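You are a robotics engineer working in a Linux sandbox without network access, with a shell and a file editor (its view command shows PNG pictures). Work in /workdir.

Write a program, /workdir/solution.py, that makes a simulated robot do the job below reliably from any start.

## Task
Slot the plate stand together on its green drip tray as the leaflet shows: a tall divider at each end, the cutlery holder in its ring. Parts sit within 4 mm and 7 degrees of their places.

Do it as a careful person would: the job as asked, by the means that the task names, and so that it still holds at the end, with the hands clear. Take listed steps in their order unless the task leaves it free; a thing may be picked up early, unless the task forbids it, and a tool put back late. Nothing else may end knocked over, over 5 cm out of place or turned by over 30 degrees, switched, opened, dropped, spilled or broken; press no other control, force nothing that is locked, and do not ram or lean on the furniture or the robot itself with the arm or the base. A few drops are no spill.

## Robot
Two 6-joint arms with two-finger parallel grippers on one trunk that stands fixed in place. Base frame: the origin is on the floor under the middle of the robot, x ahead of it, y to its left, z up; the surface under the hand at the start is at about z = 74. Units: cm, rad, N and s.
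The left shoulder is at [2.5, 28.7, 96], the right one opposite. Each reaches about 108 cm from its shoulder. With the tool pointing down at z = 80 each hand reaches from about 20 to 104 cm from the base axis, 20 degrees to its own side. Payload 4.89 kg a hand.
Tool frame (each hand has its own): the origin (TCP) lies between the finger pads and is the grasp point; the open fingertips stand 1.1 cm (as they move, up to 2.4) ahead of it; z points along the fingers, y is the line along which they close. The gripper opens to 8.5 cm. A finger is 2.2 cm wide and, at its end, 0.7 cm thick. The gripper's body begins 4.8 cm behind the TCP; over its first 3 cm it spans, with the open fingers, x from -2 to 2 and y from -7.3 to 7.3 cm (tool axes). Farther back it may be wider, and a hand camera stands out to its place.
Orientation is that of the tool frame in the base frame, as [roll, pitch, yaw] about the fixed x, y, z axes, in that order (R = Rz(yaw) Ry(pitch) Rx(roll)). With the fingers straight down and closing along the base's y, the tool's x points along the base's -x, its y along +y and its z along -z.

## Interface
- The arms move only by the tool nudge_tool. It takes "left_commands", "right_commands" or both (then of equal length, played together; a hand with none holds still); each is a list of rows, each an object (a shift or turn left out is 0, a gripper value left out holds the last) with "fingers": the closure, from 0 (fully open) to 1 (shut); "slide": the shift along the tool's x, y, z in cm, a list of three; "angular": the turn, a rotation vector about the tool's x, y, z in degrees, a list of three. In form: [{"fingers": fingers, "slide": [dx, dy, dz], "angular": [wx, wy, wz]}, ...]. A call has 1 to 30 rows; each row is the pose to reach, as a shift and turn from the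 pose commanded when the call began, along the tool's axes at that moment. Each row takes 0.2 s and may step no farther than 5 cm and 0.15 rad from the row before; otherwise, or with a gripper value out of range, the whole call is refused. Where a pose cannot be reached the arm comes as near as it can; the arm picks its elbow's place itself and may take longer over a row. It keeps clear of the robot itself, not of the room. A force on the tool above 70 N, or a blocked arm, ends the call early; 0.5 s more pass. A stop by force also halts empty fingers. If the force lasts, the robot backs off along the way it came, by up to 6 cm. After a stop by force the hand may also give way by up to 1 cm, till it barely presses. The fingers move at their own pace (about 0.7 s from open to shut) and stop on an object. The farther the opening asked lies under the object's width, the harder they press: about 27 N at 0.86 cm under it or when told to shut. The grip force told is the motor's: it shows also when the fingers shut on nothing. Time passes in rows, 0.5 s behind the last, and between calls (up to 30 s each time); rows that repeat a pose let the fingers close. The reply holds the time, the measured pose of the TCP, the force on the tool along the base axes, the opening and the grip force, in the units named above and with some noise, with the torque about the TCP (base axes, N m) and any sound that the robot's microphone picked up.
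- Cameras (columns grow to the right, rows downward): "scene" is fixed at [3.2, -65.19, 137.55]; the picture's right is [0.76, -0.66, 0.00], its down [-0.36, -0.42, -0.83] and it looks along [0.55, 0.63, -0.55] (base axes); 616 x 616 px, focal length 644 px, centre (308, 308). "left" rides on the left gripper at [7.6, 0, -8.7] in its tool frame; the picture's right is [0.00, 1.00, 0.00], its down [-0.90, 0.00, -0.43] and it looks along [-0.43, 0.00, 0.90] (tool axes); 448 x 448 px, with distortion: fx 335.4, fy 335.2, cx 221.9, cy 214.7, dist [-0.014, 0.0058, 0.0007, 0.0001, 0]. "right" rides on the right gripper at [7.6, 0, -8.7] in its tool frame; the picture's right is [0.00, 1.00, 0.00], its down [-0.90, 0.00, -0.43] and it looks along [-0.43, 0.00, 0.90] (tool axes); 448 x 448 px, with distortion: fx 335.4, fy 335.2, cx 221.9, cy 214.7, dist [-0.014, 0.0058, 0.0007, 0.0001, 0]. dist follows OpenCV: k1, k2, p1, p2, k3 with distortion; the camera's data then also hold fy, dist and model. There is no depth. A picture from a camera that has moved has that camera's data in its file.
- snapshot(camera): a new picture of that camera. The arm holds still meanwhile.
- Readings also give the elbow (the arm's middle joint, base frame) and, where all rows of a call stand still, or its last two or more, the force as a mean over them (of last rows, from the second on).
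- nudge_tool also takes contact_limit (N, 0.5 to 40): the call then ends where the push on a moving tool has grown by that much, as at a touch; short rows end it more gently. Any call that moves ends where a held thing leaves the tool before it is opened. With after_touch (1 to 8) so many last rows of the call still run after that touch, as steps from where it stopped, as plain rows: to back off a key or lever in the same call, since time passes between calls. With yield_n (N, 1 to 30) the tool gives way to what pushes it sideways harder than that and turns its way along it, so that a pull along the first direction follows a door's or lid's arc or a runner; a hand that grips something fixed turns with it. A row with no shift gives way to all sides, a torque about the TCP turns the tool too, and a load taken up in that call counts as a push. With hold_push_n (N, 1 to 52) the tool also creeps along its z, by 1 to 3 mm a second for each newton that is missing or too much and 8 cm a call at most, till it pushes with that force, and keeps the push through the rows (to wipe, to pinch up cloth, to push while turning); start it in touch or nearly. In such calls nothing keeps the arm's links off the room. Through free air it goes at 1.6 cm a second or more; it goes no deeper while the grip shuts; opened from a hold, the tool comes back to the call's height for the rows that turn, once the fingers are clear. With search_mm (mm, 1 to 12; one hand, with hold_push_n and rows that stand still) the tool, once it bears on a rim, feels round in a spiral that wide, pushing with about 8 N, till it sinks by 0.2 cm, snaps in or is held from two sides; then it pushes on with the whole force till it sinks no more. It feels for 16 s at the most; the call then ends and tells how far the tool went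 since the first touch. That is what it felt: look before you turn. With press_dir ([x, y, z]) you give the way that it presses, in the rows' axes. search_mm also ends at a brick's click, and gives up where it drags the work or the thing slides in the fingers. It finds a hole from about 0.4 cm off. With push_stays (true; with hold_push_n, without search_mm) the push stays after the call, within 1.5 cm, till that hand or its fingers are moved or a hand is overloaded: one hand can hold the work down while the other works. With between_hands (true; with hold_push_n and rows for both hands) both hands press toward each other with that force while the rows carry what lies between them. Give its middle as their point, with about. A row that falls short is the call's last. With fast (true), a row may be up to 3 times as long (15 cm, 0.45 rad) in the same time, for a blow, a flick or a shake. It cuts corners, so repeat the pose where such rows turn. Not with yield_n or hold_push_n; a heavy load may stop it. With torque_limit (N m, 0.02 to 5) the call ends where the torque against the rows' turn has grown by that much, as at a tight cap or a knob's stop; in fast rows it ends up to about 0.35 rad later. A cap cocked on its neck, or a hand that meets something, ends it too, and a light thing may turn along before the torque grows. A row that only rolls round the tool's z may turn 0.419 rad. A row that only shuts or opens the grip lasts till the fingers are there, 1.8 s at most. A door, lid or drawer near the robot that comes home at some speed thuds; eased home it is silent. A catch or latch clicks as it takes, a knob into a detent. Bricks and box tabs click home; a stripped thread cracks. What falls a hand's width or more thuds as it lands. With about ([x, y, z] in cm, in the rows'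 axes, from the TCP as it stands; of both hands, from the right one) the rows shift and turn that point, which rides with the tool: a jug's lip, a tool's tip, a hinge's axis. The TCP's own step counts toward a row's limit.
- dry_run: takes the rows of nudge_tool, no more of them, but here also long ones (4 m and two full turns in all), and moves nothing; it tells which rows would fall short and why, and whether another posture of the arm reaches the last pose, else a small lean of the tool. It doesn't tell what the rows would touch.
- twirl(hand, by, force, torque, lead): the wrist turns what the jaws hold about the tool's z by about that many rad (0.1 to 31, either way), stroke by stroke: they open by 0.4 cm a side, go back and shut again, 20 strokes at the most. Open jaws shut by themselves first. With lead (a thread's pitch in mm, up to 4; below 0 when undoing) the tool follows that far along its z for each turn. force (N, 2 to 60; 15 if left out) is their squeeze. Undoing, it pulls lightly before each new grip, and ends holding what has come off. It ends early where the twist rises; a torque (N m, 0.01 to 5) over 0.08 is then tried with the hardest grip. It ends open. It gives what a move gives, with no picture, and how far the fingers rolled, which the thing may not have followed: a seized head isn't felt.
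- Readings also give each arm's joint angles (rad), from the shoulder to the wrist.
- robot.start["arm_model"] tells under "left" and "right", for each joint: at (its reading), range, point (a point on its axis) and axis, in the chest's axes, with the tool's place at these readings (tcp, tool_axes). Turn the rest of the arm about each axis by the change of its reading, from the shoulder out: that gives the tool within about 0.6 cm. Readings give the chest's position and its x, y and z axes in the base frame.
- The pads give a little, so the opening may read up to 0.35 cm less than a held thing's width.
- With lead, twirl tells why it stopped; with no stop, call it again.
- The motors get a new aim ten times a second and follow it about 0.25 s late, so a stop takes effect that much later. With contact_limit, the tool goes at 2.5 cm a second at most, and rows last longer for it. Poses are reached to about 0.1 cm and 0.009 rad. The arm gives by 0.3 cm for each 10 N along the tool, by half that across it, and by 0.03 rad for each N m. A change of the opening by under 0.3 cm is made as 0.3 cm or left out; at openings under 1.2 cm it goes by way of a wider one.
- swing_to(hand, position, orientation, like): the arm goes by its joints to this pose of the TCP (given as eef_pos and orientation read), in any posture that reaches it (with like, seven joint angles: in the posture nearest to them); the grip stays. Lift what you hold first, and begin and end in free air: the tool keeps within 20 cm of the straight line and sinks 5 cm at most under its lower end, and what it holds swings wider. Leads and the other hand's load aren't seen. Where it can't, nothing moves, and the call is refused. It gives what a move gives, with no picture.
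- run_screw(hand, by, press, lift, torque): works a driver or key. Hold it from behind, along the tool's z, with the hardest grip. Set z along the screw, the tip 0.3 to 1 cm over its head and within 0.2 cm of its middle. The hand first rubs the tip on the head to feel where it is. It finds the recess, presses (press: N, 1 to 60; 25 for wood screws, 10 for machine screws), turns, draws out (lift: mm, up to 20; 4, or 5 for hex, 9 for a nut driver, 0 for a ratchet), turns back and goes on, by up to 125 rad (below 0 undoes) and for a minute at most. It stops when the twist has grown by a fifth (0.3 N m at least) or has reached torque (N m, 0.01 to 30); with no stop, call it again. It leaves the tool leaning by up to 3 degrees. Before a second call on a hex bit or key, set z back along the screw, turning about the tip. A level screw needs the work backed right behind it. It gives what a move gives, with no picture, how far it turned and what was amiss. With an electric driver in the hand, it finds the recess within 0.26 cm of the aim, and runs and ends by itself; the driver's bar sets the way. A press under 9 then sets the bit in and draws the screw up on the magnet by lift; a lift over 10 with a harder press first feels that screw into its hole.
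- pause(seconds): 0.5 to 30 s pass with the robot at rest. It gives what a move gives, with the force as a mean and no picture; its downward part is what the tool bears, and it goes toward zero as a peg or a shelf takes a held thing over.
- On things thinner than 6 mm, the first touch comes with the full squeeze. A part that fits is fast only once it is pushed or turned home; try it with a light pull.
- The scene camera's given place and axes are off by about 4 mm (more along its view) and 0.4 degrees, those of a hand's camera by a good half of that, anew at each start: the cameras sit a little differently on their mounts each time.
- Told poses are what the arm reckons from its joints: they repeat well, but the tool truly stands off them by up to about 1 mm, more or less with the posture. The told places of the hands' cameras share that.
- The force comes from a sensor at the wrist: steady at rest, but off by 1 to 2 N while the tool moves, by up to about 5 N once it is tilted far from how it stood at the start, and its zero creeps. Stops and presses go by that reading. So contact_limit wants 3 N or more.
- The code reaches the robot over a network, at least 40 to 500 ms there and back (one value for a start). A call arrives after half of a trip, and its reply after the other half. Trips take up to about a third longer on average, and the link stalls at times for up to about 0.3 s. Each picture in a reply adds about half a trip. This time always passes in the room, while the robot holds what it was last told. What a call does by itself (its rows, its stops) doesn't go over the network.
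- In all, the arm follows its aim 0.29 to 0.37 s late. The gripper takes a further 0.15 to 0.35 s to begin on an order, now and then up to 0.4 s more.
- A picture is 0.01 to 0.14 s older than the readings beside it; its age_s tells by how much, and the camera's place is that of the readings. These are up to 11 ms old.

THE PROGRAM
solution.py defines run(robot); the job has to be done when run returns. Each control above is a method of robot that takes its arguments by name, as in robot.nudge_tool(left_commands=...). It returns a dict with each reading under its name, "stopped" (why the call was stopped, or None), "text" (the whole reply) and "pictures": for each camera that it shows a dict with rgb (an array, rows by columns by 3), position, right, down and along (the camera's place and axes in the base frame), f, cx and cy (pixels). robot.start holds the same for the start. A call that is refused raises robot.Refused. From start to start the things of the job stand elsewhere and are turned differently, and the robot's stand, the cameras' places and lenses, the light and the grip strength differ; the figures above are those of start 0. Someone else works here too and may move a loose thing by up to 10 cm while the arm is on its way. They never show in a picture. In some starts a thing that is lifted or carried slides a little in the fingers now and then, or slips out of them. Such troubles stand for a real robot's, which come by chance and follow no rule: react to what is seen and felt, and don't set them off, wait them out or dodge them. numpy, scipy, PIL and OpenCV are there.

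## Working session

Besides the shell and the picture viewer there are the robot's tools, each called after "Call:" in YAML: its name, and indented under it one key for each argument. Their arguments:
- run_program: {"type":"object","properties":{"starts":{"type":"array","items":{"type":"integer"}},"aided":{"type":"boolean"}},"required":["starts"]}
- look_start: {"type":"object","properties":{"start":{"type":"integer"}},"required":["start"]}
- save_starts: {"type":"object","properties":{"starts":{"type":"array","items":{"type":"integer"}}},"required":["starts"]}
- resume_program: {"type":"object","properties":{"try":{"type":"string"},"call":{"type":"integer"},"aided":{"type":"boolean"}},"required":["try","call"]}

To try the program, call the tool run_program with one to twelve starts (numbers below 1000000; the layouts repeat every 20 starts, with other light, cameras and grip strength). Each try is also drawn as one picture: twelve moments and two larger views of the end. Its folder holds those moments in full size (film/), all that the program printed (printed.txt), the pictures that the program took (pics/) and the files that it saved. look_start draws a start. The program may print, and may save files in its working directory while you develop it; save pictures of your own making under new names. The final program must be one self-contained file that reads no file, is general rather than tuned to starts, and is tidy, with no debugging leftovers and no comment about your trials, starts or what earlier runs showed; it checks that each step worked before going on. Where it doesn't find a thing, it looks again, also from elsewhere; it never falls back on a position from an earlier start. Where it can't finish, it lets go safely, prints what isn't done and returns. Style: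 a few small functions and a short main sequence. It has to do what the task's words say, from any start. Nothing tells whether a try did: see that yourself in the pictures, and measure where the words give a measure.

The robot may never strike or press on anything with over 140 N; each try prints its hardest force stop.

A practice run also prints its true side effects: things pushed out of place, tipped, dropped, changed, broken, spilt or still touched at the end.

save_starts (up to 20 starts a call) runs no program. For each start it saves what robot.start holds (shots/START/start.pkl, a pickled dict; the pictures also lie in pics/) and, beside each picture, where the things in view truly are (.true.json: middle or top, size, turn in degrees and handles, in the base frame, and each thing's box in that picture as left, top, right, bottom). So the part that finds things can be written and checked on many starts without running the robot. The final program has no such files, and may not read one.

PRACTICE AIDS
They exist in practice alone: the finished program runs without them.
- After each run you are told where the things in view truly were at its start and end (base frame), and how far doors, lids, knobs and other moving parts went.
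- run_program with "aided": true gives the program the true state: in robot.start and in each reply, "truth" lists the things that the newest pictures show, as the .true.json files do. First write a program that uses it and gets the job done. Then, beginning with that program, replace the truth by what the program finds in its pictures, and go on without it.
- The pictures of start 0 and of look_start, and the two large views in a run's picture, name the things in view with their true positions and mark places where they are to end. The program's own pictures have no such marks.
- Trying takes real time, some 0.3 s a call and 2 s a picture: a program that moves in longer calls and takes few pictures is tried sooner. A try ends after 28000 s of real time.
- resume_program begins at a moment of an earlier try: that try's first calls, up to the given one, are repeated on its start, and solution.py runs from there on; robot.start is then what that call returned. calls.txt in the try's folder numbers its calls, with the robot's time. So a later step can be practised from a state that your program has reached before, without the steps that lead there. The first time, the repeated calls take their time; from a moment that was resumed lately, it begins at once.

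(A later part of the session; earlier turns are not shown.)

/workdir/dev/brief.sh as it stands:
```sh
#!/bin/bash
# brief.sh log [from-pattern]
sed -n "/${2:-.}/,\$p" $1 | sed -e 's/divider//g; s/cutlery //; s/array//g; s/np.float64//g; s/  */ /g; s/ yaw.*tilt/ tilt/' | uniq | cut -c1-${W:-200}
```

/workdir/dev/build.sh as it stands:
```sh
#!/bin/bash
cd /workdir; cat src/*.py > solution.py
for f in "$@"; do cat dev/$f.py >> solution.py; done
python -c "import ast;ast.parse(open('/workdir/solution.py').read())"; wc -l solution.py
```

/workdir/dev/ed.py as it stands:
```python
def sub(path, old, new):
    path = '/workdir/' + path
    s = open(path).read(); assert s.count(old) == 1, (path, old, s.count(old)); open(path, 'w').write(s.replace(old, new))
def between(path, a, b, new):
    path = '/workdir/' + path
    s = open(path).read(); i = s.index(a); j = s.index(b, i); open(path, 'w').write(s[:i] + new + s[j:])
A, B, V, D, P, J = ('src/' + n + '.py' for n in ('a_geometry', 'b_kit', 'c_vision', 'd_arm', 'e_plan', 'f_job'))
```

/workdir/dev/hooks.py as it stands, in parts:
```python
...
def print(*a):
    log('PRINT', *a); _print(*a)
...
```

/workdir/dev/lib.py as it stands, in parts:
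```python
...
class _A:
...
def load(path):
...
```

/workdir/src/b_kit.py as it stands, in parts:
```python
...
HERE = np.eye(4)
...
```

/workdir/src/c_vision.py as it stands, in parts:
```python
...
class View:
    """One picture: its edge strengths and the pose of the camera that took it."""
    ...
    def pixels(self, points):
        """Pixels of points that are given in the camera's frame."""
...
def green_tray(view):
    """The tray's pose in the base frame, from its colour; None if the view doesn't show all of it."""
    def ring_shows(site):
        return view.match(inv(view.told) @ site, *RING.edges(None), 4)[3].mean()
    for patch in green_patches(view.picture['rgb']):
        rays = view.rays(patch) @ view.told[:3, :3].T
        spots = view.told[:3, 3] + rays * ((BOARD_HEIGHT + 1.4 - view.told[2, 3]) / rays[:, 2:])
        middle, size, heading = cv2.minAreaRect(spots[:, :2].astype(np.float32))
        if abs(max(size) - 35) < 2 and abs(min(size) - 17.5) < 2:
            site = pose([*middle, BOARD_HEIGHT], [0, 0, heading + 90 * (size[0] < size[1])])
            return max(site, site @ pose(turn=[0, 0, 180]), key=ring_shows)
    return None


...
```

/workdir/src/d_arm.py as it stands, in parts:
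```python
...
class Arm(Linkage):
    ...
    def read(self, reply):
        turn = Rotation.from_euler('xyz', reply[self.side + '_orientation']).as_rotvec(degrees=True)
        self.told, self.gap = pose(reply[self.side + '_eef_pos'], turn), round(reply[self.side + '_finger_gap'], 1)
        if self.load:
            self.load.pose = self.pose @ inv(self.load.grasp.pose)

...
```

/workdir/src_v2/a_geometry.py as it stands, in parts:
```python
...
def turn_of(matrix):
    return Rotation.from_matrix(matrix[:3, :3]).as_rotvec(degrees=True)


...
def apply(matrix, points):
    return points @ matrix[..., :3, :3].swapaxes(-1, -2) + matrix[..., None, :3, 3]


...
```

View /workdir/dev/out.png

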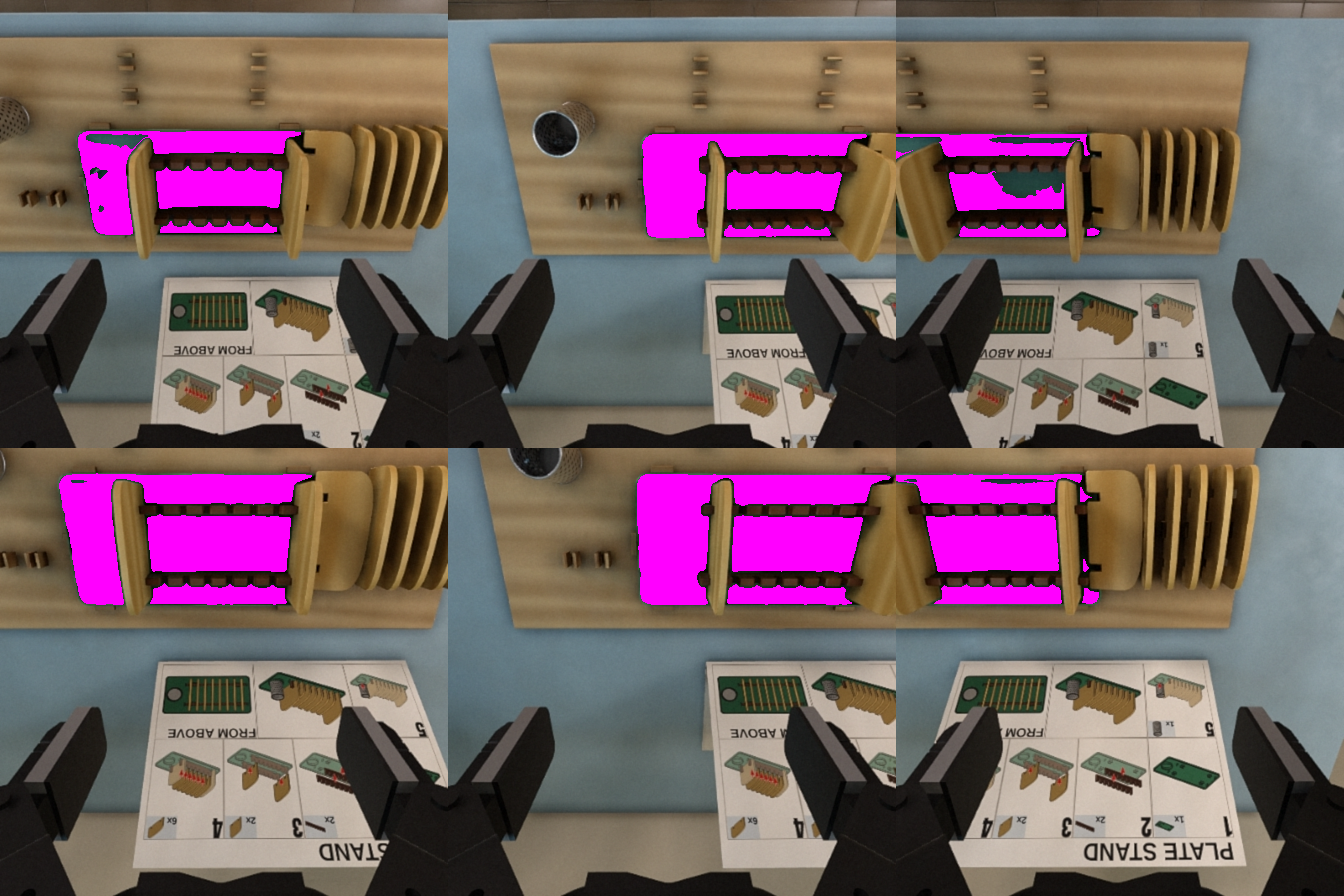

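```bash
cd /workdir; cat > /tmp/e.py <<'EOF'
exec(open('/workdir/dev/ed.py').read())
sub(V, "if abs(max(size) - 35) < 2 and", "if abs(max(size) - 35) < 3 and")
EOF
python /tmp/e.py; cat > /tmp/t.py <<'EOF'
exec(open('/workdir/dev/lib.py').read())
import json
for d in sorted(glob.glob('/workdir/runs/01[4-9]_*'))+sorted(glob.glob('/workdir/runs/020_*')):
    fs = sorted(glob.glob(d + '/pics/*_right.png'))
    fs = [f for f in fs if not f.endswith('000_right.png')]
    if not fs: continue
    f = fs[0]
    pic = json.load(open(f[:-3]+'json')); pic['rgb'] = cv2.imread(f)[..., ::-1]
    a = _A(); a.site, a.mount = HERE, HERE
    view = View(pic, a, [])
    s = green_tray(view)
    if s is None: print(d[-12:], None); continue
    g = np.array([[x, y, 0.4] for x in np.arange(-16, 16, 0.5) for y in np.arange(-7, 7, 0.5)])
    px = view.pixels(apply(inv(view.told) @ s, g)).astype(int).clip(0, 447)
    im = cv2.GaussianBlur(pic['rgb'].astype(float), (0, 0), 1.5)[px[:, 1], px[:, 0]]
    print(d[-12:], f[-13:], s[:2, 3], turn_of(s)[2].round(1), 'rgb', np.median(im, 0).round(), 'g/r', np.percentile((im[:,1]-4)/im[:,0], [10, 50]), 'g/b', np.percentile((im[:,1]-3)/im[:,2], [10, 50]))
EOF
python /tmp/t.py
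```

```text
s/014_start1 006_right.png [73.73  2.95] -90.0 rgb [36. 75. 48.] g/r [1.85 1.98] g/b [1.44 1.54]
/014_start11 006_right.png [ 78.52 -12.15] -90.7 rgb [ 51. 103.  76.] g/r [1.85 1.93] g/b [1.24 1.34]
s/014_start3 006_right.png [68.52 -7.4 ] -90.1 rgb [33. 78. 57.] g/r [2.21 2.33] g/b [1.26 1.35]
s/014_start7 006_right.png [ 68.48 -16.88] -90.1 rgb [42. 88. 64.] g/r [1.9  1.97] g/b [1.21 1.31]
/015_start10 006_right.png [ 63.54 -17.02] -90.0 rgb [ 52. 106.  77.] g/r [1.82 1.97] g/b [1.2  1.32]
/015_start12 006_right.png [ 63.77 -12.39] -90.0 rgb [40. 84. 59.] g/r [1.91 2.02] g/b [1.24 1.36]
/015_start14 006_right.png [63.54 -6.92] -90.0 rgb [37. 78. 57.] g/r [1.97 2.06] g/b [1.24 1.36]
/015_start15 006_right.png [68.38 -2.07] -89.9 rgb [44. 93. 66.] g/r [1.91 2.  ] g/b [1.3  1.39]
/015_start16 006_right.png [ 73.12 -11.86] -89.9 rgb [ 52. 106.  81.] g/r [1.89 1.97] g/b [1.21 1.3 ]
/015_start17 006_right.png [ 68.5  -17.06] -90.1 rgb [40. 86. 63.] g/r [1.97 2.06] g/b [1.18 1.29]
s/015_start4 006_right.png [ 63.66 -12.02] -89.9 rgb [43. 94. 68.] g/r [2.02 2.14] g/b [1.26 1.36]
s/015_start7 006_right.png [ 68.41 -16.86] -90.4 rgb [42. 88. 64.] g/r [1.91 1.97] g/b [1.21 1.31]
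s/015_start8 006_right.png [ 68.34 -17.1 ] -90.0 rgb [34. 73. 53.] g/r [1.94 2.03] g/b [1.18 1.3 ]
s/015_start9 006_right.png [ 63.26 -11.9 ] -89.7 rgb [44. 87. 63.] g/r [1.85 1.95] g/b [1.24 1.34]
/016_start12 006_right.png [ 63.8  -12.41] -90.0 rgb [40. 84. 59.] g/r [1.91 2.03] g/b [1.24 1.37]
/016_start16 006_right.png [ 73.09 -11.89] -89.9 rgb [ 53. 105.  81.] g/r [1.89 1.97] g/b [1.21 1.3 ]
/016_start17 009_right.png [ 68.54 -17.1 ] -90.4 rgb [38. 83. 61.] g/r [1.98 2.06] g/b [1.18 1.3 ]
s/016_start8 006_right.png [ 68.4  -17.14] -89.6 rgb [33. 73. 53.] g/r [1.94 2.03] g/b [1.18 1.3 ]
/017_start40 006_right.png [63.53 -6.82] -89.9 rgb [45. 95. 68.] g/r [1.92 2.05] g/b [1.27 1.37]
/017_start41 006_right.png [73.49  2.98] -89.6 rgb [41. 90. 65.] g/r [1.97 2.09] g/b [1.3  1.38]
/017_start42 006_right.png [ 78.53 -16.8 ] -90.1 rgb [37. 81. 63.] g/r [1.89 2.1 ] g/b [1.14 1.25]
/017_start43 006_right.png [68.46 -7.03] -90.0 rgb [38. 83. 57.] g/r [2.01 2.11] g/b [1.32 1.42]
/017_start44 006_right.png [ 63.82 -11.8 ] -89.9 rgb [37. 79. 56.] g/r [1.94 2.08] g/b [1.25 1.36]
/017_start45 006_right.png [69.08 -6.9 ] -90.0 rgb [40. 89. 60.] g/r [2.02 2.11] g/b [1.32 1.4 ]
/017_start46 006_right.png [58.57  3.05] -90.0 rgb [ 53. 108.  75.] g/r [1.81 1.94] g/b [1.37 1.41]
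/017_start47 006_right.png [ 68.6  -16.95] -90.0 rgb [41. 91. 68.] g/r [2.02 2.1 ] g/b [1.16 1.26]
/017_start48 006_right.png [ 68.61 -16.67] -90.1 rgb [44. 90. 65.] g/r [1.85 1.93] g/b [1.21 1.33]
/017_start49 006_right.png [ 63.54 -11.68] -90.0 rgb [44. 89. 63.] g/r [1.87 1.96] g/b [1.24 1.35]
/017_start50 006_right.png [ 63.86 -16.64] -89.8 rgb [36. 79. 56.] g/r [1.87 2.06] g/b [1.23 1.34]
/017_start51 006_right.png [ 78.49 -12.26] -90.1 rgb [35. 79. 61.] g/r [2.06 2.22] g/b [1.17 1.28]
s/018_start8 221_right.png [ 68.25 -17.13] -89.4 rgb [39. 51. 31.] g/r [0.45 0.8 ] g/b [1.19 1.68]
/019_start22 006_right.png [ 78.31 -17.21] -89.8 rgb [39. 82. 63.] g/r [1.88 2.03] g/b [1.15 1.25]
/019_start27 006_right.png [ 68.12 -16.87] -90.0 rgb [43. 88. 65.] g/r [1.87 1.95] g/b [1.19 1.29]
/019_start28 006_right.png [ 68.4  -17.06] -89.8 rgb [44. 90. 64.] g/r [1.85 1.91] g/b [1.24 1.34]
/019_start29 006_right.png [ 63.31 -11.64] -90.0 rgb [32. 71. 51.] g/r [2.02 2.17] g/b [1.22 1.32]
/019_start30 006_right.png [ 64.24 -17.37] -89.7 rgb [38. 81. 58.] g/r [1.86 2.02] g/b [1.22 1.34]
/019_start31 006_right.png [ 78.59 -12.18] -90.0 rgb [ 52. 106.  78.] g/r [1.86 1.95] g/b [1.25 1.35]
/019_start32 006_right.png [ 63.3  -11.89] -90.0 rgb [ 54. 109.  83.] g/r [1.88 1.97] g/b [1.16 1.26]
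/019_start35 006_right.png [68.65 -1.9 ] -89.9 rgb [42. 86. 60.] g/r [1.89 1.97] g/b [1.35 1.43]
/020_start32 255_right.png [ 63.31 -12.84] -89.8 rgb [27. 48. 34.] g/r [0.48 1.8 ] g/b [1.14 1.44]
```

```bash
cd /workdir; dev/build.sh hooks state
```

```text
1293 solution.py
```

Call:
resume_program:
  try: "019_start32"
  call: 208
  aided: true

```text
start 32: the program ran to its end; ended at 1159 s after 267 calls; force stops 0; side effects: none; picture: runs/021_start32/film.png
truly, at the start (base frame, cm): slotted rail middle [50.3, -12.0, 77.4], turned -90.0 degrees; slotted rail middle [45.8, -12.0, 77.4], turned -90.0 degrees; low divider middle [61.8, 24.0, 78.9], turned -90.0 degrees; low divider middle [61.8, 21.0, 78.9], turned -90.0 degrees; low divider middle [61.8, 18.0, 78.9], turned -90.0 degrees; low divider middle [61.8, 15.0, 78.9], turned -90.0 degrees; low divider middle [61.8, 12.0, 78.9], turned -90.0 degrees; low divider middle [61.8, 9.0, 78.9], turned -90.0 degrees; tall divider middle [65.8, -34.5, 80.9], turned -90.0 degrees; tall divider middle [65.8, -39.0, 80.9], turned -90.0 degrees; cutlery holder middle [53.3, -39.3, 79.9], turned 87.0 degrees; drip tray middle [63.8, -12.0, 76.1], turned -90.0 degrees; plate stand board middle [59.8, -12.0, 75.9], turned -90.0 degrees; plate stand leaflet middle [92.4, 2.4, 87.3], turned -90.0 degrees
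truly, at the end (base frame, cm): slotted rail middle [68.4, -8.1, 77.8], turned -90.0 degrees; slotted rail middle [59.4, -8.2, 77.8], turned -90.0 degrees; low divider middle [63.9, -3.7, 80.1], turned -90.0 degrees; low divider middle [63.9, -6.6, 80.1], turned -90.0 degrees; low divider middle [63.9, -9.6, 80.1], turned -90.0 degrees; low divider middle [63.9, -12.7, 80.1], turned -90.0 degrees; low divider middle [63.9, -15.7, 80.1], turned -90.0 degrees; low divider middle [63.9, -0.6, 80.1], turned -90.0 degrees; tall divider middle [63.9, 2.3, 82.1], turned -90.0 degrees; tall divider middle [64.0, -18.7, 82.1], turned -90.0 degrees; cutlery holder middle [64.0, -25.1, 80.3], turned 35.0 degrees
the low divider had to be drawn into the open; trying again
The plate stand is complete.
```

```bash
cd /workdir; W=170 dev/brief.sh runs/021_start32/log.txt | grep -v "^.*best low n=12\|withdraw" | head -70
```

```text
[19 534s] calibrate right 6 True [ 63.78 -11.83 75.13] [ 0.01 0.03 -89.84] [ 0.08 0.29 -0.28] [-0.16 0.03 -0.08]
[19 534s] detect low 6 views None 3.6s
[19 534s] best holder n=12 views=6 ev=260 share=0.72 moved [-0.5 -0.45 -0.45] 60.2deg ERR [ 0.07 0.04 -0.07] tilt 0 
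[19 534s] detect holder 6 views [ 27.38 -10.49 -0.04] [-0. 0. -9.] ERR [ 0.07 0.04 -0.07] tilt 0 3.3s
[33 572s] calibrate left 6 True [ 63.69 -12.05 75.09] [ -0. -0.01 -90.63] [ 0.35 -0.44 -0.3 ] [-0.26 -0.39 0.48]
[33 572s] detect low 6 views [-16.11 -1.52 1.94] [ 120. -119. -15.] ERR [-0.13 0.2 -0.09] tilt 75 3.2s
[33 572s] best low n=1 views=12 ev=321 share=0.70 moved [-0. -0. 0.] 0.0deg ERR [-0.13 0.21 -0.08] tilt 75 
[33 572s] best low n=1 views=12 ev=247 share=0.67 moved [-0.05 -0.03 -0.03] 0.5deg ERR [-0.12 0.22 -0.04] tilt 0 
[33 572s] best low n=1 views=12 ev=271 share=0.70 moved [-0.08 -0.02 -0. ] 0.4deg ERR [-0.11 0.24 -0.01] tilt 0 
[33 572s] best low n=1 views=12 ev=286 share=0.77 moved [-0.06 -0. -0.01] 0.4deg ERR [-0.1 0.23 -0.02] tilt 0 
[33 572s] best low n=1 views=12 ev=248 share=0.85 moved [-0.06 0.04 -0.02] 0.2deg ERR [-0.07 0.22 -0.03] tilt 0 
[33 572s] best low n=1 views=12 ev=196 share=0.82 moved [-0.03 0.01 -0.01] 0.2deg ERR [-0.11 0.19 -0.01] tilt 0 
[33 572s] best holder n=1 views=12 ev=293 share=0.71 moved [0.01 0.01 0. ] 0.3deg ERR [ 0.08 0.03 -0.07] tilt 0 
[33 572s] ===== rail [-3.6 4.5 0.4]
[33 572s] ===== rail [-3.6 -4.5 0.4]
[33 572s] ===== tall [-14.1 0. 1.2]
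[33 572s] ===== tall [6.9 0. 1.2]
[33 572s] ===== low [3.9 0. 1.2]
[35 583s] take low right w 0.8 tip [ 0. 5.4 -0. ] z [ 0. 0. -1.] posture [ 34. 0. -0. -34.] cost 1.55
[38 593s] best low n=1 views=1 ev=41 share=0.92 moved [ 0.14 -0.06 0. ] 0.3deg ERR [-0.19 0.08 -0.04] tilt 0 
[63 647s] best low n=2 views=3 ev=194 share=0.89 moved [ 0.09 -0.02 -0. ] 0.3deg ERR [-0.05 0.13 -0.03] tilt 0 
[63 647s] ===== low [0.9 0. 1.2]
[66 657s] take low left w 0.8 tip [-0. 3.9 -0. ] z [ 0. -0. -1.] posture [-13. 0. -0. 13.] cost 0.20
[69 664s] best low n=1 views=1 ev=66 share=0.93 moved [-0.14 -0.43 0. ] 0.4deg ERR [-0.55 0.41 -0.01] tilt 0 
[83 701s] note {'stopped': 'touch'}
[91 714s] best low n=2 views=3 ev=202 share=0.85 moved [0. 0.06 0.08] 0.4deg ERR [0.06 0. 0.06] tilt 0 
[91 714s] ===== low [-2.1 0. 1.2]
[92 719s] take low left w 0.8 tip [ 0. 3.9 -0. ] z [ 0. -0. -1.] posture [-10. 0. -0. 10.] cost 0.20
[94 725s] best low n=1 views=1 ev=71 share=0.93 moved [ 0.03 -0.26 0. ] 0.4deg ERR [-0.32 0.01 -0.02] tilt 0 
[108 760s] note {'stopped': 'touch'}
[117 776s] best low n=2 views=3 ev=192 share=0.84 moved [-0. 0.05 0.04] 0.3deg ERR [0.07 0.04 0.02] tilt 0 
[117 776s] ===== low [-5.1 0. 1.2]
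[118 780s] take low left w 0.8 tip [-0. 3.9 -0. ] z [-0. -0. -1.] posture [-7. 0. 0. 7.] cost 0.20
[120 786s] best low n=1 views=1 ev=67 share=0.89 moved [ 0.01 -0.34 0. ] 0.2deg ERR [-0.35 0.08 -0.03] tilt 0 
[136 824s] note {'stopped': 'touch'}
[144 837s] best low n=2 views=3 ev=185 share=0.85 moved [0. 0.01 0.09] 0.4deg ERR [ 0.04 -0.03 0.07] tilt 0 
[144 837s] ===== low [-8.1 0. 1.2]
[145 841s] take low left w 0.8 tip [-0. 3.9 0. ] z [-0. -0. -1.] posture [-5. 0. 0. 4.] cost 0.20
[147 847s] best low n=1 views=1 ev=61 share=0.88 moved [-0.06 -0.23 -0. ] 0.2deg ERR [-0.29 0.05 -0.02] tilt 0 
[163 884s] note {'stopped': 'touch'}
[164 904s] FEEL {'the left tool went since the first touch': '[0.08, 0.4, -0.01]'}
[166 908s] short left [0.64 0.47] posture [-27. -1. -1. 28.] span [64.38]
[172 920s] best low n=2 views=3 ev=150 share=0.83 moved [-0.04 0.13 -0.09] 0.5deg ERR [ 0.05 -0.3 -0.11] tilt 0 
[172 920s] ===== low [-11.1 0. 1.2]
[173 926s] PRESS low [-19.74 -1.55 2.88] [-3. 0. 0.] 6
[175 935s] note {'stopped': 'touch'}
[177 940s] PRINT the low had to be drawn into the open; trying again
[191 969s] best low n=13 views=6 ev=404 share=0.73 moved [2.66 0.56 3.02] 90.4deg ERR [-0.03 -0.23 -0.07] tilt 90 
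[191 969s] detect low 6 views [-18.34 -1.44 3.02] [-1. -0. 90.] ERR [-0.03 -0.23 -0.07] tilt 90 4.0s
[192 977s] take low right w 7.5 tip [ 2.5 3.4 -1.55] z [ 0.22 -0. -0.98] posture [ 35. 7. -10. -35.] cost 5.06
[195 987s] best low n=1 views=1 ev=69 share=0.87 moved [-0.42 0.02 0.05] 0.1deg ERR [-0.02 0.19 -0.02] tilt 90 
[200 1000s] plan low left w 0.8 tip [-1.5 5.4 0. ] z [ 0.7 0.14 -0.7 ] posture [-10. -20. -42. 20.] cost 4.54 1.5s
[206 1018s] plan low left w 0.8 tip [-1.5 5.4 -0. ] z [ 0.71 0.14 -0.69] posture [-10. -21. -43. 21.] cost 4.56 1.5s
[206 1018s] take low left w 0.8 tip [-1.5 5.4 -0. ] z [ 0.71 0.14 -0.69] posture [-10. -21. -43. 21.] cost 2.31
[236 1082s] best low n=2 views=3 ev=141 share=0.76 moved [-0.02 0. -0.08] 0.4deg ERR [-0.01 -0.06 -0.1 ] tilt 0 
[236 1082s] ===== holder [13.3 0. 0.4]
[239 1093s] take holder right w 5.8 tip [-0. -0. 4.55] z [-0. -0. -1.] posture [-13. 0. 0. 5.] cost 0.40
[241 1096s] best holder n=1 views=1 ev=59 share=0.80 moved [-0.09 -0.18 0.01] 0.4deg ERR [ 0.11 0.14 -0.06] tilt 0 
[251 1118s] best holder n=12 views=2 ev=46 share=0.71 moved [0.15 0.03 0.2 ] 0.5deg ERR [0.01 0.04 0.17] tilt 0 
[257 1136s] note {'stopped': 'touch'}
[266 1154s] best holder n=2 views=3 ev=131 share=0.73 moved [ 0.12 0.13 -0.08] 59.0deg ERR [ 0.14 0.09 -0.1 ] tilt 0 
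[267 1159s] PRINT The plate stand is complete.
[267 1159s] cpu 55.066901842
```

View /workdir/runs/021_start32/film.png

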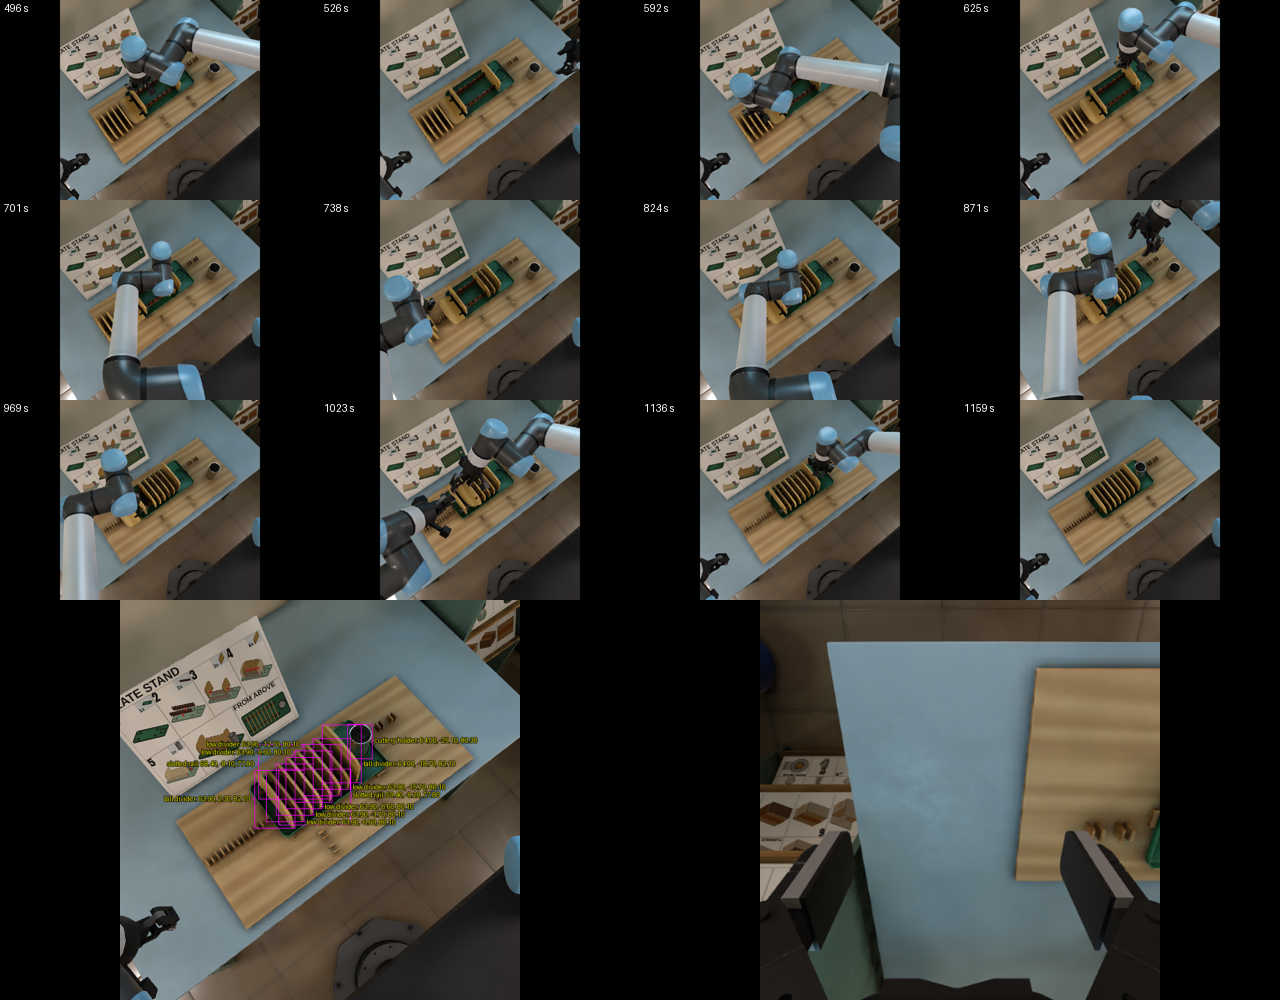

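```bash
cd /workdir; cp -r src src_v3; grep -n "calibrate" runs/019_start32/log.txt; awk 'length > 120 {print FILENAME":"FNR": "length}' src/*.py | tr '\n' ' '; python -m pyflakes --version; python -m pycodestyle --version; python -m flake8 --version
```

```text
1:[19 37s] calibrate right 6 True [ 63.8  -11.89  75.05] [  0.01   0.03 -89.81] [ 0.07  0.31 -0.16] [-0.09  0.02 -0.02]
4:[35 75s] calibrate left 6 True [ 63.82 -11.93  75.21] [  0.01  -0.   -90.02] [ 0.21 -0.21 -0.44] [-0.06 -0.11  0.01]
src/a_geometry.py:93: 126 src/a_geometry.py:101: 122 src/b_kit.py:49: 128 src/b_kit.py:50: 128 src/c_vision.py:9: 121 src/c_vision.py:11: 122 src/c_vision.py:19: 121 src/c_vision.py:32: 121 src/c_vision.py:101: 125 src/c_vision.py:244: 129 src/c_vision.py:284: 124 src/d_arm.py:97: 121 src/e_plan.py:35: 121 src/e_plan.py:57: 122 src/e_plan.py:129: 129 src/e_plan.py:131: 129 src/f_job.py:65: 123 src/f_job.py:129: 125 src/f_job.py:191: 126 src/f_job.py:249: 122 
python3.13: No module named pyflakes
python3.13: No module named pycodestyle
python3.13: No module named flake8
```

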